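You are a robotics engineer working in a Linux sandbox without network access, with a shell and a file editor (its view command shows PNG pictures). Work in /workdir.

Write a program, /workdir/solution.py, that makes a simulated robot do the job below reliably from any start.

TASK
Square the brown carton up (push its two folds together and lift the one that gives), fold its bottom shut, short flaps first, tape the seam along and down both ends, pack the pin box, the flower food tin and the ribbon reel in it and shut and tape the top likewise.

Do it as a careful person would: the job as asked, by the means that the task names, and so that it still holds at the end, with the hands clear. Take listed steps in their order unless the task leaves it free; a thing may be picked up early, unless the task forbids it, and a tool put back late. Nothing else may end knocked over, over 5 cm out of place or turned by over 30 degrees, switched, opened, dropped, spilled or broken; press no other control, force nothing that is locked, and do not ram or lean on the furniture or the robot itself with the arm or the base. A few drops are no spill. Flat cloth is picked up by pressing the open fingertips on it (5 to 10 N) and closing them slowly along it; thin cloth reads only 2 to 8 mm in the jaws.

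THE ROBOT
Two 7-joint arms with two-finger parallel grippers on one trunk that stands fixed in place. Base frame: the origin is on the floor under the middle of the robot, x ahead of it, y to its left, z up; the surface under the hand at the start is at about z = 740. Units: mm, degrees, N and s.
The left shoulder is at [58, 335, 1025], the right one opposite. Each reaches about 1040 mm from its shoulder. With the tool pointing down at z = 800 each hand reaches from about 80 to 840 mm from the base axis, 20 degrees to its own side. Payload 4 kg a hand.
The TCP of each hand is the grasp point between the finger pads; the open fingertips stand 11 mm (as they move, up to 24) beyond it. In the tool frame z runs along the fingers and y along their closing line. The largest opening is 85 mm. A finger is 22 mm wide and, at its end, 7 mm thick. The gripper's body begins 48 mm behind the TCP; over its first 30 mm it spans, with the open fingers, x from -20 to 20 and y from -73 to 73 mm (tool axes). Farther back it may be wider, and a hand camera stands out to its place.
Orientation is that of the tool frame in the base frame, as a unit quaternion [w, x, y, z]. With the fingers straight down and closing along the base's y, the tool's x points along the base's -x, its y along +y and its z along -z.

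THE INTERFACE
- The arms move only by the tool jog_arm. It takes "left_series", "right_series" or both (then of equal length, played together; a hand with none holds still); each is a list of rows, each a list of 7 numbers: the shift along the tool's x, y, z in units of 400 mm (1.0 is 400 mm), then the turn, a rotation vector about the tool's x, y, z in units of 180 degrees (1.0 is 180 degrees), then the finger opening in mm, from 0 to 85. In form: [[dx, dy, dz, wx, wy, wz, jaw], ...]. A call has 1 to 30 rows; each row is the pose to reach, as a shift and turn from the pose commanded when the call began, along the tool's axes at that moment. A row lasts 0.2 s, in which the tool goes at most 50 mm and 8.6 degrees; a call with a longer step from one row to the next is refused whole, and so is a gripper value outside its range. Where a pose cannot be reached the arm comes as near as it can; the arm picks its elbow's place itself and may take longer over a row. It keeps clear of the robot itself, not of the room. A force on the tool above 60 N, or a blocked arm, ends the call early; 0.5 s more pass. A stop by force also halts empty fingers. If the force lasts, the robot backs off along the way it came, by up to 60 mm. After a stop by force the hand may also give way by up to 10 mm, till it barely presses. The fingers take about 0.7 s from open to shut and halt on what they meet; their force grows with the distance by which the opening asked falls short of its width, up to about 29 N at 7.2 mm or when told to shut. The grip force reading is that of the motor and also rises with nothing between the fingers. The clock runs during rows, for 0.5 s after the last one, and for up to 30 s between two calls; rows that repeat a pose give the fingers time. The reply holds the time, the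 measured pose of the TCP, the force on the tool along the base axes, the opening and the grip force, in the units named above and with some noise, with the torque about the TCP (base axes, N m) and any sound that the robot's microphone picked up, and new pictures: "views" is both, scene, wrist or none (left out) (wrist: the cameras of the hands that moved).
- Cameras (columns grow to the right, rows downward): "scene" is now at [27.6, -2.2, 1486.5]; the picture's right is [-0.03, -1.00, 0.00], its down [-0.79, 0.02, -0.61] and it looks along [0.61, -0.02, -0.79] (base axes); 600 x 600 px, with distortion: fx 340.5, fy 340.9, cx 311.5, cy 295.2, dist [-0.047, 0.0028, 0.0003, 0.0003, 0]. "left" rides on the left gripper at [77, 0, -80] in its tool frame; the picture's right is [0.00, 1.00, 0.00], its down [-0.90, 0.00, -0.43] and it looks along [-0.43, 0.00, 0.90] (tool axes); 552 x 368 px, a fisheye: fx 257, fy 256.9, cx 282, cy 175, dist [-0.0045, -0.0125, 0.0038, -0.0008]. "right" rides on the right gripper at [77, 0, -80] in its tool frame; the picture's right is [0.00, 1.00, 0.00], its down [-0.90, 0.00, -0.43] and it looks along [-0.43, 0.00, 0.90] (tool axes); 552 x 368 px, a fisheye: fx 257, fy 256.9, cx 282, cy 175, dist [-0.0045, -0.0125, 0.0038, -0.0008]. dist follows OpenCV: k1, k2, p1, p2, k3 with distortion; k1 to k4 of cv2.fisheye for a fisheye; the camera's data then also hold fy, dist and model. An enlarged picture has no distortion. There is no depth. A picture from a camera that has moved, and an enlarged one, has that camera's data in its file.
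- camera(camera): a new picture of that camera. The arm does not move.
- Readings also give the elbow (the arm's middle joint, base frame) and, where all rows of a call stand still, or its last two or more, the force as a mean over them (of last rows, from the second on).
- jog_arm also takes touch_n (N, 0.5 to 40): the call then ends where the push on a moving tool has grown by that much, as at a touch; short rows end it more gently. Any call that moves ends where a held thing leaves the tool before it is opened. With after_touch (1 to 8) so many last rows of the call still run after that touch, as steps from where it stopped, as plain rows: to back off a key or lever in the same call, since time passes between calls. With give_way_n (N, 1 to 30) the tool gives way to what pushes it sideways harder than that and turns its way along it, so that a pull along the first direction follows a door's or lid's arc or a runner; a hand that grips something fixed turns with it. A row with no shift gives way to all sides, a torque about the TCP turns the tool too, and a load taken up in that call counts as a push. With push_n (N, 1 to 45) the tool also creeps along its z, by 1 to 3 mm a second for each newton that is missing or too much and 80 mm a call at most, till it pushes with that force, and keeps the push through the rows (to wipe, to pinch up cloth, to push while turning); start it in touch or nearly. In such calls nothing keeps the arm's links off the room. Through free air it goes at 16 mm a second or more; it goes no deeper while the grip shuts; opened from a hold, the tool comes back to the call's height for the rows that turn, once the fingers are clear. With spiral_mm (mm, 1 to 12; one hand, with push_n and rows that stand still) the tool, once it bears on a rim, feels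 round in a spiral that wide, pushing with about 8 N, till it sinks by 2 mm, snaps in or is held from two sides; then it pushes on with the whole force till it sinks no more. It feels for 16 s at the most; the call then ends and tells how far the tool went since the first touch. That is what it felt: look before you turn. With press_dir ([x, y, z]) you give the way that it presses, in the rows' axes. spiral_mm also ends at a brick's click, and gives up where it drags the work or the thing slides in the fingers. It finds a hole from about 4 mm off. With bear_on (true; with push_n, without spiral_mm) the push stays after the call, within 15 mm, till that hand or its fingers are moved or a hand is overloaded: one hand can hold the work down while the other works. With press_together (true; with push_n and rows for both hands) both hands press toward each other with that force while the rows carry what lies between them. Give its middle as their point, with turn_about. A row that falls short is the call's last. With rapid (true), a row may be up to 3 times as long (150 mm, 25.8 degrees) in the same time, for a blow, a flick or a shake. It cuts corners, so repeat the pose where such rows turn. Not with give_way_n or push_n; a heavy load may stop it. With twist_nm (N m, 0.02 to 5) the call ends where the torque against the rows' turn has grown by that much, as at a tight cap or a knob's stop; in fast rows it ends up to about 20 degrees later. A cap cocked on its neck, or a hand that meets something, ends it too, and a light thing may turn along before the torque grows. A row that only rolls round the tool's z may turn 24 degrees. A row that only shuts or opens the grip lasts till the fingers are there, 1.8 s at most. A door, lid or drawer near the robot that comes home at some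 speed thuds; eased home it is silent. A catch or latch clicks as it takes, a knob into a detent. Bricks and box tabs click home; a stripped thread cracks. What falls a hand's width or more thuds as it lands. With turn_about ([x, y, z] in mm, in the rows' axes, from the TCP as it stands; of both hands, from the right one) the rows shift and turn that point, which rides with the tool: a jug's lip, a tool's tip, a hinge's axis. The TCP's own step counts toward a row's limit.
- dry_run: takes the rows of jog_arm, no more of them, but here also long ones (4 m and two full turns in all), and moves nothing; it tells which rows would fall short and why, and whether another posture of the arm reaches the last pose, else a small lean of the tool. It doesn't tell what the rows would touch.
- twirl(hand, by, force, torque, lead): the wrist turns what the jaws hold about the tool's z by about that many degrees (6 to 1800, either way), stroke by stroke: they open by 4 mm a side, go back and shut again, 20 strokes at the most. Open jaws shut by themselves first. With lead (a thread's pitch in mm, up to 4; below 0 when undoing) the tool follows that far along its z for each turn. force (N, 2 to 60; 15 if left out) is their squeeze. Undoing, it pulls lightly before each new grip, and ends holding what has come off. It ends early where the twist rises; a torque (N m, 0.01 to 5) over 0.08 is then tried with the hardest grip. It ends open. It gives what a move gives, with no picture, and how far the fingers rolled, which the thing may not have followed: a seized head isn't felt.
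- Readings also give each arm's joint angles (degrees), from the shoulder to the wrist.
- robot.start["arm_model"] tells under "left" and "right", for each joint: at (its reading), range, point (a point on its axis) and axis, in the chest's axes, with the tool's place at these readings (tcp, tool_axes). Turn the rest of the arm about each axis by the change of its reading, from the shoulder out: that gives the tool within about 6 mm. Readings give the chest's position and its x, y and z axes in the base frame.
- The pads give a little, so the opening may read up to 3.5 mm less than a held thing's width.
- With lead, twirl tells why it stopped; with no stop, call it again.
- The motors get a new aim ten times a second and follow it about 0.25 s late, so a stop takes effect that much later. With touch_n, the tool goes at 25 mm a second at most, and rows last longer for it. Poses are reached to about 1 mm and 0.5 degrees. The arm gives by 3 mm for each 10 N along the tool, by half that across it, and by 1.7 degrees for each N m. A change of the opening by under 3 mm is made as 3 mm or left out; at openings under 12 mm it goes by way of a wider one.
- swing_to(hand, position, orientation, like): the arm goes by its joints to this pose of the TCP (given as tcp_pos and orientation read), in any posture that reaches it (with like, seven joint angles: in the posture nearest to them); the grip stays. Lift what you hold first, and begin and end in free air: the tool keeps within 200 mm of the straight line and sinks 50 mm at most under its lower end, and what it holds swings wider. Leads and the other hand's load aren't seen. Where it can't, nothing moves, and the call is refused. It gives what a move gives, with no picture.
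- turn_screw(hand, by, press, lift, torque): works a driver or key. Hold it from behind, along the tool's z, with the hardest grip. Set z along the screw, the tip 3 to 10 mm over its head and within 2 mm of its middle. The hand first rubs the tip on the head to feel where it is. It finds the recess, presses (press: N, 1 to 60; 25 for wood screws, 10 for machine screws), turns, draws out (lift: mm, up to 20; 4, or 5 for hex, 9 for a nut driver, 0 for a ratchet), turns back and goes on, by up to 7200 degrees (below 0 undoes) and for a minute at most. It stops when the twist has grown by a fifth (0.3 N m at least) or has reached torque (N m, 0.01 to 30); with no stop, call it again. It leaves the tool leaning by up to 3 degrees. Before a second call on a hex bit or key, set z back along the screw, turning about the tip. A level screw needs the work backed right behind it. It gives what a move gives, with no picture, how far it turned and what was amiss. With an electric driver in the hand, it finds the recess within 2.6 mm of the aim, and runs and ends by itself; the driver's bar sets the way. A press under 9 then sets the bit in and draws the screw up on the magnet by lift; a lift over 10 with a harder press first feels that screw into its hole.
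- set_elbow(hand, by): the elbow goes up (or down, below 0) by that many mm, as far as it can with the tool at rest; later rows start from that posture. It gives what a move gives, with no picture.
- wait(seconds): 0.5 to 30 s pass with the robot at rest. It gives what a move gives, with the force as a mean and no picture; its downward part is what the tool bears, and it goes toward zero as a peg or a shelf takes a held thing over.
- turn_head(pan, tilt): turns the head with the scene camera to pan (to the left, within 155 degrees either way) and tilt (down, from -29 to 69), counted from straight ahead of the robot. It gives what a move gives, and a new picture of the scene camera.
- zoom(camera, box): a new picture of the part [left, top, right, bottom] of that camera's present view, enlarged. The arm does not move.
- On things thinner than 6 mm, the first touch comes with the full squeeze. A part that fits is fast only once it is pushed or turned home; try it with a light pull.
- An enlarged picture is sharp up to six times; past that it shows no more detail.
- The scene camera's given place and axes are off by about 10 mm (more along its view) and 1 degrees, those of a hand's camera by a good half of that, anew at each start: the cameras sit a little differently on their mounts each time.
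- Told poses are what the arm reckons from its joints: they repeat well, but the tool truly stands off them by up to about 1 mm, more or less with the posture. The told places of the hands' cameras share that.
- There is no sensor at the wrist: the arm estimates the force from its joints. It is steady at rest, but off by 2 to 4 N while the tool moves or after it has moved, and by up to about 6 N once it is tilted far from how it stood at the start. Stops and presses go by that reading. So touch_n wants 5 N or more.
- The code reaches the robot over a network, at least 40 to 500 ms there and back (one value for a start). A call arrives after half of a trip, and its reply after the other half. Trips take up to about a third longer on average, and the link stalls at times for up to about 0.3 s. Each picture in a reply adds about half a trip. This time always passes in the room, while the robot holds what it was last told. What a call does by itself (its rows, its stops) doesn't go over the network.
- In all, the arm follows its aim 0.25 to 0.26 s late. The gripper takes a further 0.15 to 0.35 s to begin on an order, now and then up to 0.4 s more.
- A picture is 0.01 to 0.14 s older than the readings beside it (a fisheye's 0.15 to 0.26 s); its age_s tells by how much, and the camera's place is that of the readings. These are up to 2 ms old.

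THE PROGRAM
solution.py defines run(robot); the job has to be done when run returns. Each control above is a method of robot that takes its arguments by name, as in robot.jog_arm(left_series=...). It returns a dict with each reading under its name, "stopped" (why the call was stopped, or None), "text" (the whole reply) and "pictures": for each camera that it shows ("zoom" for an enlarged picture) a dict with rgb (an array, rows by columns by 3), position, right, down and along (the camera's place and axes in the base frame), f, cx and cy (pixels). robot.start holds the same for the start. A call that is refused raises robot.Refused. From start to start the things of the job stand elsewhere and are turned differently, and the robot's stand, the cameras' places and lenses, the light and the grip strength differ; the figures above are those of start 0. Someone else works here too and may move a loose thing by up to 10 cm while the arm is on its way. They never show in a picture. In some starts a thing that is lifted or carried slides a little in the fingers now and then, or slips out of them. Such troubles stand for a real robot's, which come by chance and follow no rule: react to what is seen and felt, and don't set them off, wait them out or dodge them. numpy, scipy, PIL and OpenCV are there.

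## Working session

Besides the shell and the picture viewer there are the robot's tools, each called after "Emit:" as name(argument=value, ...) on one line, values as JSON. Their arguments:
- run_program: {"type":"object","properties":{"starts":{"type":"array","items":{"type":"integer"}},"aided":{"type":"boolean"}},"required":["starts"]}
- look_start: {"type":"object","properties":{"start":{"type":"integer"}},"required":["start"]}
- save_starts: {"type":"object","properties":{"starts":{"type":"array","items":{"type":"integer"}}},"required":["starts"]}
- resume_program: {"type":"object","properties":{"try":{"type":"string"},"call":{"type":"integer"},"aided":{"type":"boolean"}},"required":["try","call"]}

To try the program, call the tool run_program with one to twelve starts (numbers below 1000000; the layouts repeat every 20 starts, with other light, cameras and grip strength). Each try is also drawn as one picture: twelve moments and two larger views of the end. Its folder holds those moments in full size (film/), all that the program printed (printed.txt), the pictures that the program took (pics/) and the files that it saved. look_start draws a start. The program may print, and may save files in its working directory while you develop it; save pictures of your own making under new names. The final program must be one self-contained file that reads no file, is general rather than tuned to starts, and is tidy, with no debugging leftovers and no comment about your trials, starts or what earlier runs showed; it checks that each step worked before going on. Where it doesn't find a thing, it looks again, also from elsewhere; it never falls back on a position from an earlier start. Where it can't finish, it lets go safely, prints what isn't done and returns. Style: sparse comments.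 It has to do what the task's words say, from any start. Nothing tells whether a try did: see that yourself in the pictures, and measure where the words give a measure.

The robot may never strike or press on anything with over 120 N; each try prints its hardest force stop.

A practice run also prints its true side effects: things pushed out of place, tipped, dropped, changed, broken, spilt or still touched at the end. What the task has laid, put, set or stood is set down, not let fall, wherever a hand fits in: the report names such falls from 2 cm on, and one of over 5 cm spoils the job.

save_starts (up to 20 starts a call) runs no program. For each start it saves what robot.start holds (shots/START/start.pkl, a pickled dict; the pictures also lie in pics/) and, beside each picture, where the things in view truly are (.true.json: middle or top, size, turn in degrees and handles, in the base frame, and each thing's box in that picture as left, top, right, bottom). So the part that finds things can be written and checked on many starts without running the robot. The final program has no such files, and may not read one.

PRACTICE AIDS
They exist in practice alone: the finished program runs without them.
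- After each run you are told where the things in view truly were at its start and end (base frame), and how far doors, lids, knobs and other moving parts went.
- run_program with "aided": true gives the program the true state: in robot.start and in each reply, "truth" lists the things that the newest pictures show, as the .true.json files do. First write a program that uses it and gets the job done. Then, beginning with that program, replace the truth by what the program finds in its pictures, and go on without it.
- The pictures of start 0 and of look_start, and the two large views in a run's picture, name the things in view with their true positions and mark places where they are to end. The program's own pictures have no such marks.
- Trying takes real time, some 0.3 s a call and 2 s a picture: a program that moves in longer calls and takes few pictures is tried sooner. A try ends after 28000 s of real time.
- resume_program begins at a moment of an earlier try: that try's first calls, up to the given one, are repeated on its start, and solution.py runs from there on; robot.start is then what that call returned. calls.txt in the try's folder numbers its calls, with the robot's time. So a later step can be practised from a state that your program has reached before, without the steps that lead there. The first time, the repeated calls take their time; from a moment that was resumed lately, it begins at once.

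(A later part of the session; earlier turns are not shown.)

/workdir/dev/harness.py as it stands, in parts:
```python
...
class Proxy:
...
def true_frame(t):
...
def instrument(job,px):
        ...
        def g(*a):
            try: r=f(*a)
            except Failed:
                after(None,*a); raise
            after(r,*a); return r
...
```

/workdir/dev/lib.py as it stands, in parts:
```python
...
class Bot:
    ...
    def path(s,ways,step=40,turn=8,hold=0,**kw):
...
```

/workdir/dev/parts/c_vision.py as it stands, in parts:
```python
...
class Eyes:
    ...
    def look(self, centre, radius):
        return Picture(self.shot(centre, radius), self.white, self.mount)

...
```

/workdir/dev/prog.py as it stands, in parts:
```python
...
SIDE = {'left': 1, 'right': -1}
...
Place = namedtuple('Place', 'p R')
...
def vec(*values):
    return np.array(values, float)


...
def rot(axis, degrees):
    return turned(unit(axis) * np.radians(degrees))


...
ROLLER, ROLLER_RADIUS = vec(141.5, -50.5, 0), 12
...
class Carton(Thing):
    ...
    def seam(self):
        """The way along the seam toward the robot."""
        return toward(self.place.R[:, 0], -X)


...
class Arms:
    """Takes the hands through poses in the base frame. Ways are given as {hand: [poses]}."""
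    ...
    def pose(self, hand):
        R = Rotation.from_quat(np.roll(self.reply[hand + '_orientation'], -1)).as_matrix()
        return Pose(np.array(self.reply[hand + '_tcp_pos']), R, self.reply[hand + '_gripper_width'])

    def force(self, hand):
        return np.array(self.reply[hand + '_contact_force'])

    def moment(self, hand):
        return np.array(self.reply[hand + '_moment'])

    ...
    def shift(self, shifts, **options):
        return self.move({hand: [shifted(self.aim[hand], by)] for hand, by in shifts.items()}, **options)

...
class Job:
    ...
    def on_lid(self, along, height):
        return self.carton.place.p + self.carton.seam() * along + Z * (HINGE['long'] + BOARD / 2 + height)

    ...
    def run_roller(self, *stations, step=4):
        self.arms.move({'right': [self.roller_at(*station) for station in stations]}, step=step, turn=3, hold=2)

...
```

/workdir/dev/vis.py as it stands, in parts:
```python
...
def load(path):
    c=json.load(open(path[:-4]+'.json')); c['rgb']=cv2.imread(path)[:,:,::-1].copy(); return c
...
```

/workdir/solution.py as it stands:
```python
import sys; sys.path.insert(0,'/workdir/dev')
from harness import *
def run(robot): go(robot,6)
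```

```bash
cd /workdir; grep -A100 "take_gun" runs/039_start0/moves.txt | sed -e 's/ q\[[^]]*\]//g' | cut -c1-190 | tail -52; grep "push_folds\|open_up" runs/039_start16/moves.txt | sed -e 's/ q\[[^]]*\]//g' | cut -c1-220; python3 - <<'EOF'
import sys; sys.path.insert(0,'/workdir/dev')
from vis import *
ims=[]
for r,n in (('039_start0',29),('039_start0',30),('039_start16',16),('039_start16',17)):
    d=pickle.load(open('/workdir/runs/%s/z%02d.pkl'%(r,n),'rb')); ims.append(cv2.imdecode(d['shot']['rgb'],1)[:,:,::-1])
cv2.imwrite('/workdir/m.png',np.vstack([np.hstack(ims[:2]),np.hstack(ims[2:])]))
EOF
```

```text
[262.1] tape:1285>take_gun:1132 | r2 [502 -440 832] F[-3.3 -0.9 0.4] M[7 -36 -16] w49.9
[265.3] tape:1285>take_gun:1133 | r13 [502 -440 768] F[-1.7 -4.1 2.5] M[53 -4 2] w49.9
[266.7] take_gun:1136>grip:600 | r1 [502 -440 768] F[-1.4 -4.2 4.2] M[59 3 -7] w22.1
[269.1] tape:1285>take_gun:1139 | r9 [502 -440 1038] F[-0.9 -2. -4.4] M[-6 36 -11] w22.1
[271.8] right_gun:1172>fly:594 | l11 [406 54 1109] F[-1.2 -1. -0.5] M[-6 -17 62] w0.0 | r11 [450 -349 1130] F[-0.6 -3. -4.8] M[55 6 -18] w22.1
[273.6] tape:1287>right_gun:1174 | l6 [422 -36 1109] F[-0.6 -0.9 0.5] M[6 10 52] w0.0 | r6 [430 -150 1200] F[-1.9 -3.4 -4.7] M[27 2 -49] w22.1
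[274.6] tape:1287>right_gun:1175 | l2 [432 -94 1109] F[0.3 0.3 0.5] M[-5 4 38] w0.0 | (r F[-1.1 -1.9 -4.8])
[278.8] tape:1287>right_gun:1176 | r18 [431 -153 1199] F[-0.6 -4.8 -10. ] M[-1 36 -38] w22.1
[280.3] tape:1287>right_gun:1177 | l4 [404 63 1109] F[1.9 0. 0.1] M[-15 -20 31] w0.0 | (r F[-1. -1.3 -6.5])
[283.3] tape:1289>fly:594 | r7 [703 -104 1194] F[-4.9 -1.1 -4.3] M[-24 51 -86] w22.1
[286.0] lay_tape:1237>run_roller:1200 | r8 [697 -107 1037] F[-0.3 -2. -4.9] M[-4 28 -18] w22.1
[290.0] hold_lid:1207>fly:594 | l17 [481 9 1026] F[-0.2 2.2 0.1] M[-15 -1 2] w56.4 | (r F[-0.4 -1.6 -5.7])
[291.7] lay_tape:1239>hold_lid:1208 | l5 [482 -140 991] F[-0.5 -0.8 -0.6] M[17 -17 0] w56.4 | (r F[-0.3 -1.2 -5.4])
[295.6] lay_tape:1239>hold_lid:1209 | l12 [481 -142 935] F[-0.7 0.5 11.6] M[18 10 10] w55.9 | (r F[-0.5 -1.6 -5.4])
[296.9] tape_far_end:1219>run_roller:1200 | (l F[-0.8 0.5 11.6]) | r4 [686 -108 1038] F[0.7 -2.4 -5.6] M[9 33 -5] w22.1
[298.7] tape_far_end:1222>run_roller:1200 | (l F[-0.9 0.4 11.6]) | r6 [674 -110 1038] F[5.9 -1.6 -4.3] M[6 -35 15] w22.1
[299.9] tape_far_end:1222>run_roller:1200 | (l F[-0.9 0.4 11.5]) | r3 [672 -111 1038] F[7.1 -1.1 -5.2] M[15 -55 30] w22.1
[303.5] tape_far_end:1228>run_roller:1200 | (l F[-1. 0.4 11.5]) | r15 [663 -112 1085] F[4.2 -1.4 -6. ] M[16 -35 -22] w22.1 !! heard: rip
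[309.6] lay_tape:1243>run_roller:1200 | (l F[-0.8 0.3 11.4]) | r28 [598 -122 1113] F[-1.1 -1.5 -3.9] M[1 51 -35] w22.1
[311.6] lay_tape:1245>run_roller:1200 | (l F[-0.7 0.4 11.4]) | r7 [573 -126 1112] F[0.6 -0.8 -2.7] M[5 30 -6] w22.1
[313.4] lay_tape:1245>run_roller:1200 | (l F[-0.6 0.5 11.3]) | r6 [550 -130 1111] F[1.2 0.1 0.6] M[22 22 -5] w22.1 !! heard: rip
[315.2] lay_tape:1245>run_roller:1200 | (l F[-0.6 0.5 11.3]) | r6 [531 -133 1110] F[0.9 -1.1 1.2] M[27 16 -11] w22.1 !! heard: rip
[316.8] lay_tape:1248>leave_lid:1213 | l10 [481 -128 975] F[-0.8 -1.2 1.3] M[18 -7 16] w54.8 !! stopped in row 3 (left hand): the held thing left the tool; the commanded pose is now the meas
[319.1] lay_tape:1248>leave_lid:1213 | l9 [482 49 998] F[0.3 -0.6 -0.3] M[14 -1 17] w54.8
[321.9] lay_tape:1245>run_roller:1200 | r11 [482 -140 1108] F[2. -2. -1.2] M[50 12 -3] w22.1 !! heard: rip
[324.9] lay_tape:1245>run_roller:1200 | r12 [427 -149 1101] F[1.2 -4.2 2.1] M[6 -4 -16] w22.1 !! heard: rip, rip
[328.1] lay_tape:1245>run_roller:1200 | r13 [368 -159 1090] F[1.8 -3. 1.1] M[21 -21 12] w22.1 !! heard: rip
[331.2] lay_tape:1245>run_roller:1200 | r12 [314 -168 1076] F[0.9 -1.7 -2.7] M[47 13 -4] w22.1 !! heard: rip, rip
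[337.8] hold_lid:1207>fly:594 | l30 [531 31 1022] F[-1.6 -0.7 0.4] M[22 -34 27] w54.8
[339.6] hold_lid:1207>fly:594 | l6 [540 27 1026] F[-0.7 -0.6 1.6] M[24 -10 21] w54.8
[341.3] lay_tape:1250>hold_lid:1208 | l5 [540 -123 992] F[1.2 -1.2 1.9] M[14 30 7] w54.8
[344.3] lay_tape:1250>hold_lid:1209 | l12 [540 -124 936] F[-1.3 2. 12.6] M[7 17 29] w55.2
[350.9] lay_tape:1253>run_roller:1200 | (l F[-1.1 2.2 13. ]) | r30 [248 -178 1023] F[0.8 -2.3 -3.2] M[-25 39 -6] w22.1
[354.2] lay_tape:1253>run_roller:1200 | (l F[-1.1 2. 12.8]) | r14 [232 -181 994] F[0.6 -0.5 -5.1] M[4 53 -8] w22.1
[355.8] lay_tape:1257>run_roller:1200 | (l F[-0.9 2. 12.7]) | r5 [232 -181 984] F[-3.1 -3.3 -3.5] M[-14 71 -16] w22.1
[357.6] lay_tape:1257>run_roller:1200 | (l F[-1.1 2. 12.6]) | r6 [232 -180 972] F[-5.4 -3.4 -3.5] M[-30 56 -42] w22.1
[359.6] lay_tape:1257>run_roller:1200 | (l F[-0.9 1.8 12.6]) | r7 [232 -180 953] F[-3.2 -3.3 -3.4] M[-13 53 -35] w22.1
[361.5] lay_tape:1257>run_roller:1200 | (l F[-0.4 1.8 12.5]) | r7 [233 -180 934] F[-4.8 -2.9 -2.3] M[-34 66 -33] w22.1
[366.7] lay_tape:1261>run_roller:1200 | (l F[-0.5 1.8 12.5]) | r23 [219 -183 1098] F[0. -0.9 -8.8] M[45 49 -25] w22.1
[369.3] lay_tape:1263>run_roller:1200 | (l F[-0.5 1.8 12.6]) | r10 [223 -182 1188] F[1.2 -0.9 -6.5] M[11 55 -7] w22.1 !! heard: snap
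[371.9] lay_tape:1264>leave_lid:1213 | l10 [540 67 1000] F[0.2 0.1 0.5] M[-1 -2 6] w54.8 | (r F[0.6 -1.9 -6.2])
[373.4] tape:1295 | r5 [224 -352 1249] F[-0.6 -1.5 -7.1] M[17 69 -39] w22.1
[377.0] set_down:1145>fly:594 | r14 [502 -439 1010] F[-2.5 0.1 -4.4] M[-35 11 -2] w22.1
[378.1] tape:1296>set_down:1146 | r3 [502 -439 899] F[-2.4 -3. -2.4] M[30 4 -12] w22.1
[381.5] tape:1296>set_down:1148 | r14 [502 -439 771] F[-3.1 -0.2 0.8] M[-11 -52 -13] w22.1
[383.1] set_down:1149>grip:600 | r1 [503 -440 770] F[-2.6 0. 0.9] M[-12 -10 -13] w50.4
[384.4] tape:1296>set_down:1151 | r4 [501 -440 919] F[-1.4 -0.2 0.7] M[-1 2 -16] w50.4
[390.2] stand_by:812>fly:594 | l26 [515 135 1010] F[-2.5 0.3 1.5] M[23 -51 22] w54.8 | r26 [515 -405 1011] F[-2.1 -1.8 0.7] M[18 -23 -13] w50.4
[68.7] <genexpr>:909>push_folds:893 | l1 [500 36 813] F[-0.4 2. -1. ] M[-42 20 -6] w70.8 | r1 [436 -345 817] F[-1.4 1.6 3.4] M[-27 -11 24] w69.9
[71.1] <genexpr>:909>push_folds:894 | l9 [500 35 767] F[-0.5 -0.1 -0.1] M[-3 -1 -5] w70.8 | r9 [436 -344 772] F[-1.4 0.7 2.9] M[0 -3 41] w69.9
[72.1] <genexpr>:909>push_folds:896 | l2 [500 35 757] F[0.8 1. -0.1] M[-20 27 14] w70.8 | r2 [437 -344 767] F[-6. -0.4 14.1] M[-23 -85 22] w70.8
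[74.8] <genexpr>:909>push_folds:897 | l8 [500 21 760] F[4.2 16.8 5.1] M[-32 33 -37] w70.3 | r8 [441 -323 767] F[-3.2 -11.1 11.9] M[8 -27 32] w71.2
[75.9] <genexpr>:909>push_folds:900 | l15 [496 10 758] F[2.1 2.2 -0.2] M[-21 48 -6] w70.3 | r15 [440 -318 772] F[-1.3 -1.1 0.7] M[8 -3 23] w69.3 !! stopped in row 4 (right hand): the held thing left the tool; the command
[79.1] <genexpr>:909>push_folds:900 | l13 [496 13 758] F[1. 0.4 -1.5] M[-27 34 -32] w69.9 | r13 [441 -317 798] F[-1.3 0.7 -0.1] M[-3 11 26] w69.3
[85.5] square:957>open_up:911 | l29 [499 30 760] F[1.4 -0.8 0.3] M[12 28 -22] w69.9 | r29 [460 -205 889] F[-1.3 0.2 1.3] M[5 -10 13] w69.3
[88.5] square:957>open_up:913 | r12 [440 -322 826] F[-0.4 -0.3 1.8] M[5 8 44] w69.3
[89.9] square:957>open_up:914 | r4 [431 -372 957] F[0. 1.1 0.3] M[-11 15 45] w69.3
```

View /workdir/m.png

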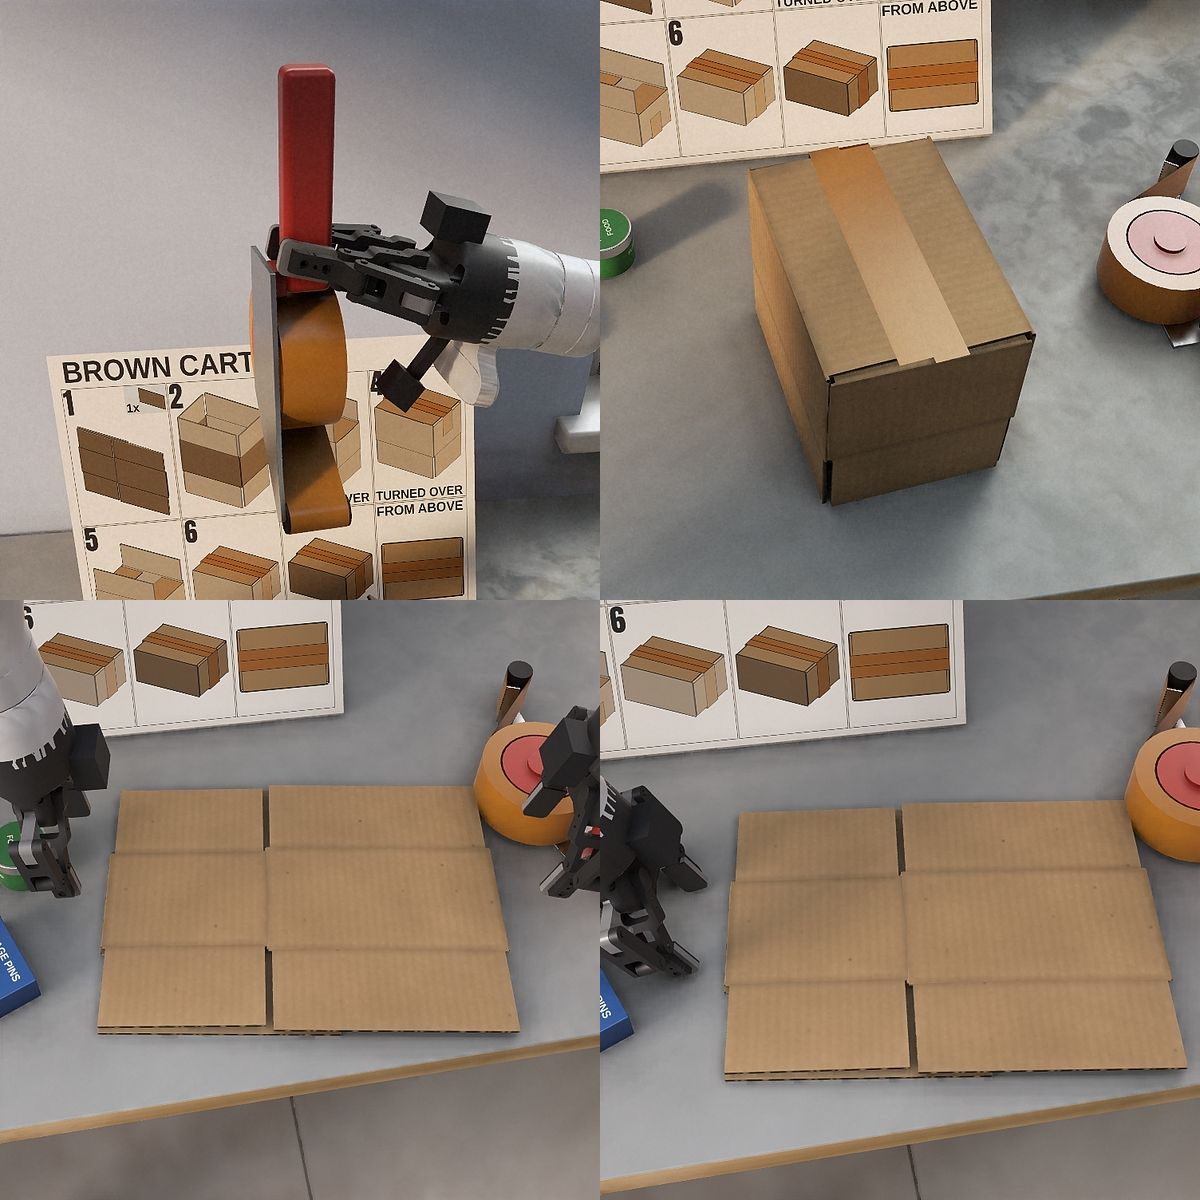

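```bash
cd /workdir; for r in 032 033 034; do echo "--- $r"; sed -n 4,60p runs/${r}_*/solution.py | cut -c1-220; cut -c1-170 runs/${r}_*/printed.txt | head -40; done
```

```text
--- 032
    b=Bot(robot); P=A(500,-130,880); zt=915.5
    O,s=b.S['O'],b.S['s']; w=np.cross(Z,s); print(O,s,b.S['roller'],b.S['tau'])
    def go(l,tag='',**kw):
        b.path({'right':[gun_pose(b,O,s,zt,*w) for w in l]},**{'hold':2,'step':4,'turn':3,**kw}); print(tag,l[-1],roller(b,O,s,zt),flush=True)
    go([(-52,9,-20)])
    b.path({'left':[(b.p['left']+Z*40,),(b.p['left']+Z*60-w*170,)]},step=20); b.show('off')
    go([(0,9,-25)],step=8); go([(50,9,-35)],step=8); go([(90,9,-45)],step=8)
    stand(b,P)
    R=frame(-Z*cos(25)+w*sin(25),x=-w)
    hp=lambda dz: touch(R,56,A(*O[:2],zt+dz)-s*30,Z)
    b.path({'left':[(hp(40)[0]-w*150,R,56),hp(30),hp(5)]}); b.path({'left':[hp(-7)]},step=4,hold=2); b.show('hold')
    for p in ((103,9,-52),(109,6,-56),(111.5,0,-58),(111.5,-15,-58),(111.5,-40,-58),(111.5,-60,-58)):
        go([p],step=4)
    stand(b,P)
    for p in ((120,-60,-58),(140,-60,-58),(160,-60,-58),(180,-60,-58),(200,-60,-58),(220,-60,-58)):
        go([p],step=4)
    b.path({'left':[(b.p['left']+Z*40,),(b.p['left']+Z*60-w*170,)],'right':[(b.p['right'],),(b.p['right']+w*150,)]},step=20); b.show('off')
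    stand(b,P)
state /workdir/runs/030_start2/state_236.0.pkl
[ 485.6 -113.4  861. ] [-1.  -0.2  0. ] [183.2  32.2 -46.2] -13.48219506330911
 (-52, 9, -20) roller x-52.0 w0.3 z10.0 al-19.8 F s0.7 w-0.5 z4.9 M0.13 jaw22.1 L[ 1.4  0.  11.3]
  ! stopped in row 3 (left hand): the held thing left the tool; the commanded pose is now the measured one
[243] off | l [428  49 987] F[ 0.5 -1.3  0.4] w55
 (0, 9, -25) roller x0.8 w0.4 z11.2 al-24.5 F s2.7 w-0.3 z1.2 M-0.26 jaw22.1 L[ 0.4 -1.4  0.7]
  ! heard: snap
 (50, 9, -35) roller x51.0 w0.6 z11.1 al-34.6 F s0.9 w-0.3 z2.1 M-0.36 jaw22.1 L[ 0.4 -1.4  0.7]
 (90, 9, -45) roller x90.5 w1.8 z10.8 al-44.7 F s0.8 w0.4 z5.3 M0.22 jaw22.1 L[ 0.1 -1.4  0.7]
      lw=89 lbf=89 rbf=89 fbf=90 bbf=90 ltf=0 rtf=0 btf=0 O[ 485 -113  861] u[99 16  0] h[   0    0 -100]
  ! heard: rip
[260] hold | l [ 514 -101  936] F[ 0.2 -1.   7. ] w55
 (103, 9, -52) roller x105.7 w0.6 z8.7 al-50.9 F s2.0 w-1.1 z1.5 M-0.40 jaw22.1 L[ 0.6 -1.3  7.2]
 (109, 6, -56) roller x109.6 w1.0 z8.3 al-55.7 F s0.3 w-0.4 z0.8 M-0.37 jaw22.1 L[ 0.7 -1.2  7.2]
 (111.5, 0, -58) roller x111.8 w0.9 z2.6 al-57.9 F s0.4 w-0.1 z2.5 M-0.31 jaw22.1 L[ 0.8 -1.3  7.2]
  ! heard: rip
 (111.5, -15, -58) roller x113.6 w2.2 z-14.0 al-57.2 F s5.0 w0.4 z1.2 M-0.58 jaw22.1 L[ 0.9 -1.4  7.1]
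 (111.5, -40, -58) roller x113.2 w2.0 z-38.9 al-57.4 F s5.2 w1.0 z2.0 M-0.81 jaw22.1 L[ 1.  -1.4  7.1]
 (111.5, -60, -58) roller x113.3 w1.9 z-58.2 al-57.4 F s3.7 w0.4 z1.4 M-0.73 jaw22.1 L[ 1.1 -1.4  7. ]
      lw=89 lbf=90 rbf=90 fbf=90 bbf=90 ltf=0 btf=0 O[ 485 -114  861] u[99 17  0] h[   0    0 -100]
 (120, -60, -58) roller x119.9 w1.9 z-57.3 al-57.9 F s0.9 w-0.0 z0.9 M-0.41 jaw22.1 L[ 1.  -1.4  7.1]
 (140, -60, -58) roller x140.5 w1.8 z-57.2 al-57.9 F s1.3 w-0.8 z0.4 M-0.39 jaw22.1 L[ 1.  -1.4  7.1]
 (160, -60, -58) roller x159.8 w2.0 z-57.3 al-57.9 F s1.9 w-1.4 z2.3 M-0.37 jaw22.1 L[ 1.  -1.5  7.1]
 (180, -60, -58) roller x179.9 w2.1 z-57.3 al-57.9 F s2.1 w-0.3 z1.4 M-0.30 jaw22.1 L[ 1.  -1.4  7.1]
  ! heard: snap
 (200, -60, -58) roller x199.8 w2.0 z-57.6 al-57.9 F s0.9 w0.7 z0.8 M-0.31 jaw22.1 L[ 1.  -1.4  7.1]
 (220, -60, -58) roller x219.3 w2.3 z-58.1 al-57.6 F s-0.2 w1.5 z0.4 M-0.26 jaw22.1 L[ 1.7 -1.4  5.6]
  ! right hand out of reach, approached as far as the arm can: row 4 (row 4: the arm would meet the robot's body; short by 14.0 mm and 0.0 degrees)
[292] off | l [508 -63 975] F[ 0.8 -2.3 -0.8] w55 | r [ 131 -191  986] F[-1.  -0.6 -3.4] w22
      lw=89 lbf=90 rbf=90 fbf=90 bbf=90 rtf=0 ftf=0 btf=0 O[ 484 -114  861] u[99 17  0] h[   0    0 -100]
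--- 033
    b=Bot(robot); P=A(500,-130,880); zt=915.5
    O,s=b.S['O'],b.S['s']; w=np.cross(Z,s); print(O,s,b.S['roller'],b.S['tau'])
    def go(l,tag='',**kw):
        b.path({'right':[gun_pose(b,O,s,zt,*w) for w in l]},**{'hold':2,'step':4,'turn':3,**kw}); print(tag,l[-1],roller(b,O,s,zt),flush=True)
    def tr():
        tau,c,g=gun_in_hand(b); print('   tau %.1f'%tau,c,g['yaw'],g['tilt'],g['centre'],g['handles'])
    go([(-52,9,-20)])
    b.path({'left':[(b.p['left']+Z*40,),(b.p['left']+Z*60-w*170,)]},step=20); b.show('off')
    go([(-48,9,-20)]); go([(0,9,-25)],step=8); go([(50,9,-35)],step=8); go([(90,9,-45)],step=8); tr()
    stand(b,P)
    R=frame(-Z*cos(25)+w*sin(25),x=-w)
    hp=lambda dz: touch(R,56,A(*O[:2],zt+dz)-s*30,Z)
    b.path({'left':[(hp(40)[0]-w*150,R,56),hp(30),hp(5)]}); b.path({'left':[hp(-10)]},step=4,hold=2); b.show('hold')
    for p in ((103,9,-52),(109,6,-56),(111.5,0,-58),(111.5,-10,-58),(111.5,-20,-58),(111.5,-30,-58)):
        go([p],step=4)
    tr()
    for p in ((111.5,-30,-66),(111.5,-40,-66),(111.5,-40,-74),(111.5,-50,-74),(109,-50,-74),(109,-60,-74)):
        go([p],step=4)
    tr()
    for p in ((130,-60,-70),(160,-10,-58),(180,30,-50)):
        go([p],step=8)
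    b.path({'left':[(b.p['left']+Z*40,),(b.p['left']+Z*60-w*170,)],'right':[(b.p['right'],),(b.p['right']+w*150-s*50,)]},step=20); b.show('off')
    stand(b,P)
state /workdir/runs/030_start2/state_236.0.pkl
[ 485.6 -113.4  861. ] [-1.  -0.2  0. ] [183.2  32.2 -46.2] -13.48219506330911
 (-52, 9, -20) roller x-52.0 w0.3 z10.0 al-19.8 F s0.7 w-0.5 z4.9 M0.13 jaw22.1 L[ 1.4  0.  11.3]
  ! stopped in row 3 (left hand): the held thing left the tool; the commanded pose is now the measured one
[243] off | l [429  49 986] F[ 0.3 -1.2  0.6] w55
 (-48, 9, -20) roller x-48.6 w0.0 z10.5 al-20.2 F s1.9 w-0.0 z4.3 M-0.01 jaw22.1 L[ 0.  -0.9  0. ]
  ! heard: rip, rip
 (0, 9, -25) roller x-1.6 w0.5 z10.5 al-25.5 F s-0.6 w0.6 z4.6 M-0.02 jaw22.1 L[ 0.  -0.9  0. ]
  ! heard: rip, rip
 (50, 9, -35) roller x47.5 w-0.6 z10.8 al-35.8 F s1.1 w-0.3 z5.1 M-0.08 jaw22.1 L[ 0.2 -0.7  0. ]
  ! heard: rip, rip
 (90, 9, -45) roller x88.9 w-0.1 z10.1 al-45.4 F s0.8 w0.5 z7.5 M0.51 jaw22.1 L[ 0.2 -0.7  0. ]
   tau -13.9 [ 46.  -17.5 -13.4] 9.0 90 [333.0, -138.0, 1060.0] [[255.0, -150.0, 1113.0]]
      lw=89 lbf=90 rbf=90 fbf=90 bbf=90 ltf=0 ftf=0 btf=0 O[ 485 -113  861] u[99 16  0] h[   0    0 -100]
[262] hold | l [ 514 -101  936] F[ 1.   0.5 12.6] w56
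 (103, 9, -52) roller x106.9 w0.1 z5.3 al-50.8 F s2.0 w-0.4 z1.3 M-0.53 jaw22.1 L[ 1.2  0.2 12.5]
 (109, 6, -56) roller x111.4 w-0.5 z2.6 al-54.9 F s0.6 w0.1 z2.4 M-0.31 jaw22.1 L[ 1.1  0.3 12.6]
 (111.5, 0, -58) roller x113.5 w-0.7 z-2.2 al-57.2 F s4.0 w0.2 z2.5 M-0.41 jaw22.1 L[ 1.2  0.2 12.5]
 (111.5, -10, -58) roller x113.6 w-0.9 z-12.9 al-57.0 F s4.0 w0.4 z1.7 M-0.61 jaw22.1 L[ 1.2  0.2 12.5]
 (111.5, -20, -58) roller x113.5 w-1.1 z-22.5 al-57.2 F s2.6 w-0.3 z1.8 M-0.55 jaw22.1 L[ 1.2  0.2 12.5]
 (111.5, -30, -58) roller x113.5 w-0.7 z-32.7 al-57.1 F s3.7 w0.6 z2.3 M-0.60 jaw22.1 L[ 1.2  0.2 12.5]
   tau -13.6 [ 45.2 -16.7 -13. ] 9.0 90 [282.0, -146.0, 1001.0] [[196.0, -160.0, 1038.0]]
 (111.5, -30, -66) roller x113.2 w0.7 z-33.2 al-64.9 F s2.0 w-0.8 z1.9 M-0.49 jaw22.1 L[ 1.3  0.2 12.5]
 (111.5, -40, -66) roller x113.2 w-0.6 z-42.7 al-65.2 F s3.5 w-0.4 z2.3 M-0.41 jaw22.1 L[ 1.4  0.1 12.4]
  ! heard: rip
 (111.5, -40, -74) roller x113.3 w-0.1 z-42.7 al-73.3 F s5.2 w1.1 z2.6 M-0.56 jaw22.1 L[ 1.3  0.  12.5]
 (111.5, -50, -74) roller x113.4 w-0.0 z-52.6 al-73.3 F s4.1 w0.9 z3.1 M-0.45 jaw22.1 L[ 1.4  0.  12.4]
 (109, -50, -74) roller x112.6 w-0.1 z-53.4 al-72.9 F s7.5 w1.2 z3.0 M-0.77 jaw22.1 L[ 2.3 -0.3 12.4]
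 (109, -60, -74) roller x112.2 w-0.7 z-63.4 al-72.9 F s8.2 w1.1 z2.5 M-0.84 jaw22.1 L[ 2.5 -0.4 12.3]
   tau -13.3 [ 45.7 -16.3 -12.6] 9.0 90 [255.0, -149.0, 940.0] [[162.0, -164.0, 952.0]]
 (130, -60, -70) roller x128.7 w-0.6 z-59.7 al-70.3 F s0.5 w0.7 z0.4 M-0.35 jaw22.1 L[ 2.3 -0.4 12.4]
 (160, -10, -58) roller x159.4 w-1.8 z-10.2 al-58.2 F s1.4 w0.5 z-0.7 M-0.32 jaw22.1 L[ 2.2 -0.1 12.4]
  ! heard: snap
 (180, 30, -50) roller x179.1 w-1.1 z30.0 al-50.5 F s1.6 w0.6 z0.4 M-0.29 jaw22.1 L[ 2.1  0.  12.4]
[298] off | l [488  67 987] F[ 2.3 -1.5  0. ] w55 | r [ 258 -300 1091] F[-1.2  1.6 -1.7] w22
      lw=89 lbf=90 rbf=90 fbf=90 bbf=90 ltf=0 ftf=0 btf=0 O[ 485 -114  861] u[99 17  0] h[   0    0 -100]
--- 034
    b=Bot(robot); P=A(500,-130,880); zt=915.5
    O,s=b.S['O'],b.S['s']; w=np.cross(Z,s)
    p,R=b.S['home']
    b.path({'right':[(A(400,-350,1100),hang(s,-70,20)),(p+Z*200,R),(p+Z*110,)]}); b.show(); print(gun_in_hand(b)[:2])
    b.path({'right':[(p+Z*2,)]},step=10,hold=2); b.show(); print(gun_in_hand(b))
    b.grip('right',45); b.path({'right':[(p+Z*150,)]})
    # far wall
    pc,Rc=cam_pose(O-s*230+Z*180-w*60,O-s*100+Z*30,A(0,1,0)*0+np.cross(s,Z)*-1)
    b.path({'left':spin(b,'left',A(620,60,1000),90,60)+[(O-s*170-w*130+Z*110,frame(-Z*.8+w*.6+s*.1,x=-s))]}); b.show(); b.cam('left')
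    b.path({'left':[(A(500,150,1000),down(90))],'right':[(A(500,-400,1000),down(-90))]})
    O,R=snap2(b,P,130)
    e=R[:,2]*np.sign(R[1,2])
    roll(b,O,e,73.7,A(500,-130,740+103.5),Y,172)
    O,R=snap2(b,P,130)
    e=R[:,2]*np.sign(R[1,2])
    roll(b,O,e,73.7,A(500,-130,740+54.5),Y,130)
    b.path({'left':[(A(500,150,1000),down(90))],'right':[(A(500,-400,1000),down(-90))]})
    O,R=snap2(b,P,130); print(O,R); print({k:(v['centre'],v.get('pivot')) for k,v in b.truth.items() if 'centre' in v})
state /workdir/runs/033_start2/state_297.8.pkl
[303]  | r [ 491 -504  877] F[-3.6 -2.4 -2.8] w22
(np.float64(33.840723419059394), array([ 56.1, -17.9,  29.4]))
[307]  | r [ 492 -503  771] F[ 0.6 -1.1 -0.4] w22
(np.float64(1.91263649687204), array([ 55.1, -17.2,   0.9]), {'name': 'red tape gun', 'centre': [544.0, -478.0, 771.0], 'size': [307.0, 125.0, 58.0], 'yaw': 8.0, 'tilt': 
  ! left hand out of reach, approached as far as the arm can: row 1 (row 1: joint 6, 7 at its end (1 is at the shoulder); short by 3.0 mm and 4.0 degrees)
[312]  | l [489  66 987] F[ 1.5 -0.9 -1.6] w55
      lw=89 lbf=90 rbf=90 fbf=90 bbf=90 rtf=0 ftf=0 btf=0 O[ 485 -114  861] u[99 17  0] h[   0    0 -100]
  ! left hand out of reach, approached as far as the arm can: row 10 (row 10: joint 4 at its end (1 is at the shoulder); short by 15.0 mm and 7.0 degrees)
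[322]  | l [462  46 932] F[ 3.6 -3.2 -0.8] w60 | r [ 507 -262  923] F[-1.4 -0.6  0. ] w61
[-23.7  72.1 -87.9 144.9 145.7  69.6 -36.8] [-74.2  77.8 -77.7 118.2  11.5  22.6 142.4]
[327] squeezed | l [466 -22 865] F[1.9 6.5 3.9] w62 | r [ 499 -208  864] F[-1.  -8.1  5.5] w60
[333] rolled | l [503 -36 914] F[ 0.8  6.7 -3.2] w61 | r [ 503 -226  914] F[ 0.  -9.2  1.2] w59
[337] down | l [505 -37 849] F[0.8 4.6 1.6] w61 | r [ 503 -226  846] F[-0.3 -8.8  4.3] w60
[-17.6  97.2 -96.7  77.3  47.1  64.9  24.6] [-34.9  68.2 -43.7  77.4  -9.1  76.2  80.5]
  ! stopped in row 3 (left hand): the held thing left the tool; the commanded pose is now the measured one
[341]  | l [502  25 907] F[ 3.2 -3.  -5. ] w60 | r [ 502 -286  907] F[0.3 0.  1.6] w59
      lw=89 lbf=89 rbf=89 fbf=90 bbf=90 ltf=0 rtf=0 ftf=1 btf=0 O[ 500 -132  844] u[   0    2 -100] h[-100    1    0]
[345]  | l [497 -11 848] F[ 4.1 -2.6 -0.9] w60 | r [ 495 -252  844] F[-3.  -0.6 -0.9] w59
[-27.6 106.4 -86.9 132.6 159.8  56.4   0.1] [-74.1  85.9 -66.  129.8  14.4  -2.4 148.7]
[347] squeezed | l [499 -37 849] F[ 3.2  4.7 -1.9] w60 | r [ 496 -227  845] F[-3.4 -8.7 -0.5] w59
[353] rolled | l [504 -36 872] F[ 1.7  3.5 -4.5] w60 | r [ 502 -225  872] F[-1.  -7.1  2. ] w59
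[356] down | l [503 -36 797] F[ 1.6  4.6 -2.9] w60 | r [ 502 -225  797] F[ 0.1 -7.9  1.4] w59
[ -16.6  106.3 -102.5   76.3   57.7   69.1   23.2] [-32.2  71.2 -37.6  77.1 -11.4  73.4  86. ]
[360]  | l [502  25 858] F[ 1.4 -3.1 -2.6] w60 | r [ 502 -286  858] F[1.4 1.2 0.1] w59
      lw=89 lbf=89 rbf=89 fbf=90 bbf=90 ltf=0 rtf=0 ftf=1 btf=0 O[ 500 -130  792] u[-100    0    0] h[  0   0 100]
[ 500.  -130.5  792. ] [[-1.  0. -0.]
 [-0. -0.  1.]
 [-0.  1.  0.]]
{'brown carton': ([500.0, -202.0, 792.0], None), 'pin box': ([639.0, 122.0, 754.0], None), 'flower food tin': ([490.0, 107.0, 760.0], None), 'ribbon reel': ([401.0, 127.0
```

```bash
cd /workdir; for r in 031 030; do echo "--- $r"; sed -n 4,60p runs/${r}_*/solution.py | cut -c1-200 | tail -16; cut -c1-130 runs/${r}_*/printed.txt | tail -24; done; ls runs/039_start0/film; grep -n "" runs/039_start0/calls.txt | sed -n '112,118p;150,160p' | tr '\n' ';'; ls runs/039_start0/step*
```

```text
--- 031
    b=Bot(robot); P=A(500,-130,880); zt=915.5
    O,s=b.S['O'],b.S['s']; w=np.cross(Z,s); print(O,s,b.S['roller'],b.S['tau'])
    def go(l,tag='',**kw):
        b.path({'right':[gun_pose(b,O,s,zt,*w) for w in l]},**{'hold':2,'step':4,'turn':3,**kw}); print(tag,l[-1],roller(b,O,s,zt),flush=True)
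    go([(-55,13,-20)])
    b.path({'left':[(b.p['left']+Z*40,),(b.p['left']+Z*60-w*170,)]},step=20); b.show('off')
    stand(b,P)
    go([(0,13,-25)],step=8); go([(50,13,-35)],step=8); go([(90,13,-45)],step=8)
    stand(b,P)
    R=frame(-Z*cos(25)+w*sin(25),x=-w)
    hp=lambda dz: touch(R,56,A(*O[:2],zt+dz)-s*30,Z)
    b.path({'left':[(hp(40)[0]-w*150,R,56),hp(30),hp(5)]}); b.path({'left':[hp(-5)]},step=4,hold=2); b.show('hold')
    for p in ((103,12,-52),(111,7,-56),(113.5,0,-58),(113.5,-15,-58),(113.5,-40,-58),(113.5,-75,-58)):
        go([p],step=4)
    stand(b,P)
state /workdir/runs/030_start2/state_236.0.pkl
[ 485.6 -113.4  861. ] [-1.  -0.2  0. ] [183.2  32.2 -46.2] -13.48219506330911
 (-55, 13, -20) roller x-54.7 w-0.1 z12.7 al-19.7 F s1.4 w-0.5 z0.9 M0.00 jaw22.1 L[ 1.3  0.1 11.3]
  ! stopped in row 3 (left hand): the held thing left the tool; the commanded pose is now the measured one
[243] off | l [428  50 987] F[ 0.7 -0.9  1.4] w55
      lw=89 lbf=90 rbf=90 fbf=90 bbf=90 ltf=0 rtf=0 btf=0 O[ 485 -113  861] u[99 16  0] h[   0    0 -100]
 (0, 13, -25) roller x0.5 w0.0 z12.5 al-24.6 F s1.6 w-0.1 z1.8 M-0.21 jaw22.1 L[ 0.8 -0.9  1.1]
  ! heard: snap
 (50, 13, -35) roller x50.8 w-1.0 z13.1 al-34.7 F s2.8 w-0.3 z1.6 M-0.38 jaw22.1 L[ 0.8 -0.6  1. ]
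 (90, 13, -45) roller x90.1 w-0.3 z13.7 al-44.8 F s1.7 w-0.3 z2.5 M-0.20 jaw22.1 L[ 0.8 -0.5  1. ]
      lw=89 lbf=90 rbf=90 fbf=90 bbf=90 ltf=0 ftf=1 btf=0 O[ 485 -113  861] u[99 16  0] h[   0    0 -100]
[260] hold | l [ 514 -100  936] F[ 0.3 -2.1  4.9] w55
 (103, 12, -52) roller x103.9 w-0.3 z11.5 al-51.5 F s1.5 w-0.8 z1.8 M-0.42 jaw22.1 L[ 0.4 -2.1  4.9]
 (111, 7, -56) roller x111.8 w0.4 z7.7 al-55.7 F s-0.4 w-0.1 z1.6 M-0.39 jaw22.1 L[ 0.4 -2.2  4.9]
 (113.5, 0, -58) roller x114.5 w-0.0 z-0.6 al-57.5 F s-0.1 w0.2 z2.4 M-0.37 jaw22.1 L[ 0.5 -2.1  4.9]
 (113.5, -15, -58) roller x114.5 w0.8 z-14.7 al-57.7 F s0.3 w-0.2 z1.8 M-0.26 jaw22.1 L[ 0.4 -2.2  4.9]
 (113.5, -40, -58) roller x114.3 w0.1 z-39.1 al-57.8 F s1.9 w-0.2 z2.1 M-0.44 jaw22.1 L[ 0.6 -2.3  4.8]
 (113.5, -75, -58) roller x114.1 w-0.1 z-74.3 al-57.9 F s2.1 w1.7 z2.5 M-0.24 jaw22.1 L[ 0.5 -2.2  4.9]
      lw=89 lbf=90 rbf=90 fbf=90 bbf=90 ltf=0 btf=0 O[ 485 -113  861] u[99 16  0] h[   0    0 -100]
--- 030
    b=Bot(robot); P=A(500,-130,880); zt=915.5
    O,s=b.S['O'],b.S['s']; w=np.cross(Z,s)
    def go(l,tag='',**kw):
        b.path({'right':[gun_pose(b,O,s,zt,*w) for w in l]},**{'hold':2,'step':4,'turn':3,**kw}); print(tag,l[-1],roller(b,O,s,zt).split(' L')[0],flush=True)
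    for p in ((-110,-5,-8),(-107,4,-12),(-101,10,-15),(-92,10.5,-18),(-82,10.5,-20),(-70,10.5,-20),(-55,10.5,-20)):
        go([p],step=3)
    true_grip(b); stand(b,P)
state /workdir/runs/028_start2/state_216.7.pkl
  ! heard: rip
 (-110, -5, -8) roller x-112.5 w0.7 z-4.4 al-8.5 F s-1.3 w0.3 z0.2 M0.49 jaw22.1
 (-107, 4, -12) roller x-109.4 w-0.1 z5.2 al-12.6 F s-3.0 w0.5 z2.3 M0.54 jaw22.1
  ! heard: rip
 (-101, 10, -15) roller x-102.9 w-0.1 z11.1 al-15.3 F s-2.6 w1.5 z3.0 M0.35 jaw22.1
 (-92, 10.5, -18) roller x-96.6 w0.4 z14.5 al-19.2 F s-2.9 w0.4 z9.2 M0.71 jaw22.1
 (-82, 10.5, -20) roller x-83.3 w-0.8 z15.3 al-20.5 F s0.1 w-1.7 z10.0 M0.25 jaw22.1
  ! heard: rip
 (-70, 10.5, -20) roller x-71.3 w-0.9 z15.5 al-20.5 F s-0.1 w-1.4 z10.8 M0.43 jaw22.1
  ! heard: rip
 (-55, 10.5, -20) roller x-56.1 w-0.6 z15.5 al-20.5 F s-0.0 w-0.7 z9.1 M0.34 jaw22.1
tau -13.48219506330911 [ 45.6 -18.3 -13.2]
      lw=89 lbf=90 rbf=90 fbf=90 bbf=90 ltf=0 ftf=1 btf=0 O[ 485 -113  861] u[99 16  0] h[   0    0 -100]
00_0s.png
01_23s.png
02_47s.png
03_71s.png
04_91s.png
05_121s.png
06_150s.png
07_188s.png
08_226s.png
09_280s.png
10_328s.png
11_393s.png
112:112 250.5 s jog_arm;113:113 251.4 s jog_arm;114:114 253.2 s jog_arm;115:115 253.3 s zoom;116:116 259.1 s jog_arm;117:117 260.4 s jog_arm;118:118 260.5 s zoom;150:150 339.6 s jog_arm;151:151 341.3 s jog_arm;152:152 344.3 s jog_arm;153:153 350.9 s jog_arm;154:154 354.2 s jog_arm;155:155 355.8 s jog_arm;156:156 357.6 s jog_arm;157:157 359.6 s jog_arm;158:158 361.5 s jog_arm;159:159 366.7 s jog_arm;160:160 369.3 s jog_arm;runs/039_start0/step_00_1.2.pkl
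runs/039_start0/step_01_9.3.pkl
runs/039_start0/step_02_16.5.pkl
runs/039_start0/step_03_146.3.pkl
runs/039_start0/step_04_169.8.pkl
runs/039_start0/step_05_209.4.pkl
runs/039_start0/step_06_253.2.pkl
```

```bash
cd /workdir; cat >> dev/harness.py <<'EOF'
def mid(robot,run,step):
    """A job in the middle of a step: the state of that step's beginning, the arms as they are."""
    px=Proxy(robot); d=pickle.load(open(glob.glob('/workdir/runs/%s/step_%02d_*.pkl'%(run,step))[0],'rb'))
    job=Job.__new__(Job); job.eyes=Eyes.__new__(Eyes); job.eyes.__dict__.update(d.pop('eyes')); job.eyes.robot=px
    d.pop('arms'); job.__dict__.update(d); job.arms=Arms(px); job.arms.aim={h:job.arms.pose(h) for h in SIDE}
    instrument(job,px); return job,px
def tape_state(job,px,free,tag=''):
    a=job.arms; s=job.carton.seam(); w=np.cross(Z,s); t=a.pose('right'); h=job.gun_in_hand; R=t.R@h.R; r=t.p+t.R@(h.p+h.R@ROLLER)-job.on_lid(0,0); F=a.force('right')-free
    print('%s roller s%.1f w%.1f z%.1f pitch %.1f | F s%.1f w%.1f z%.1f M%s L%s %s'%(tag,r@s,r@w,r[2],np.degrees(np.arctan2(R[:,0]@s,-R[2,0])),F@s,F@w,F[2],a.moment('right')*100,a.force('left'),a.heard),flush=True); a.heard.clear()
def true_gun(job,px):
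    t=job.arms.pose('right'); job.eyes.look(job.on_lid(130,0),170); g=px.truth.get('red tape gun')
    if g:
        c=(vec(*g['centre'])-t.p)@t.R; v=(vec(*g['centre'])-g['handles'][0])@t.R; print('   z%02d true gun %s tau %.1f'%(px.n,c,np.degrees(np.arctan2(v[2],v[0]))),'carton',true_frame(px.truth) and true_frame(px.truth).p)
EOF
cat > solution.py <<'EOF'
import sys; sys.path.insert(0,'/workdir/dev')
from harness import *
def run(robot):
    job,px=mid(robot,'039_start0',6); a=job.arms; a.aim['right']=a.aim['right']._replace(jaw=0)
    job.gun_in_hand=Place(vec(43,-17,-10.4),rot(Y,14.2)@np.diag([1.,-1,-1])); free=vec(-.3,-2,-4.9)
    def go(*p):
        job.run_roller(*p); tape_state(job,px,free,str(p[-1]))
    tape_state(job,px,free); true_gun(job,px)
    for p in ((98,8,-48),(104,8,-50),(108,6,-54),(111,3,-60),(112.5,-2,-68),(112.5,-8,-75),(110,-8,-75),(110,-16,-75),(107.5,-16,-75),(107.5,-24,-75)): go(p)
    true_gun(job,px)
    for p in ((109,-24,-82),(109,-34,-82),(109,-34,-90),(109,-44,-90),(109,-60,-90)): go(p)
    true_gun(job,px)
    for p in ((130,-60,-70),(160,-10,-58),(175,40,-50),(183,120,-45)): go(p)
    a.shift({'right':Z*60-Y*170}); job.eyes.look(job.on_lid(60,0),150)
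EOF
```

```text
(no output)
```

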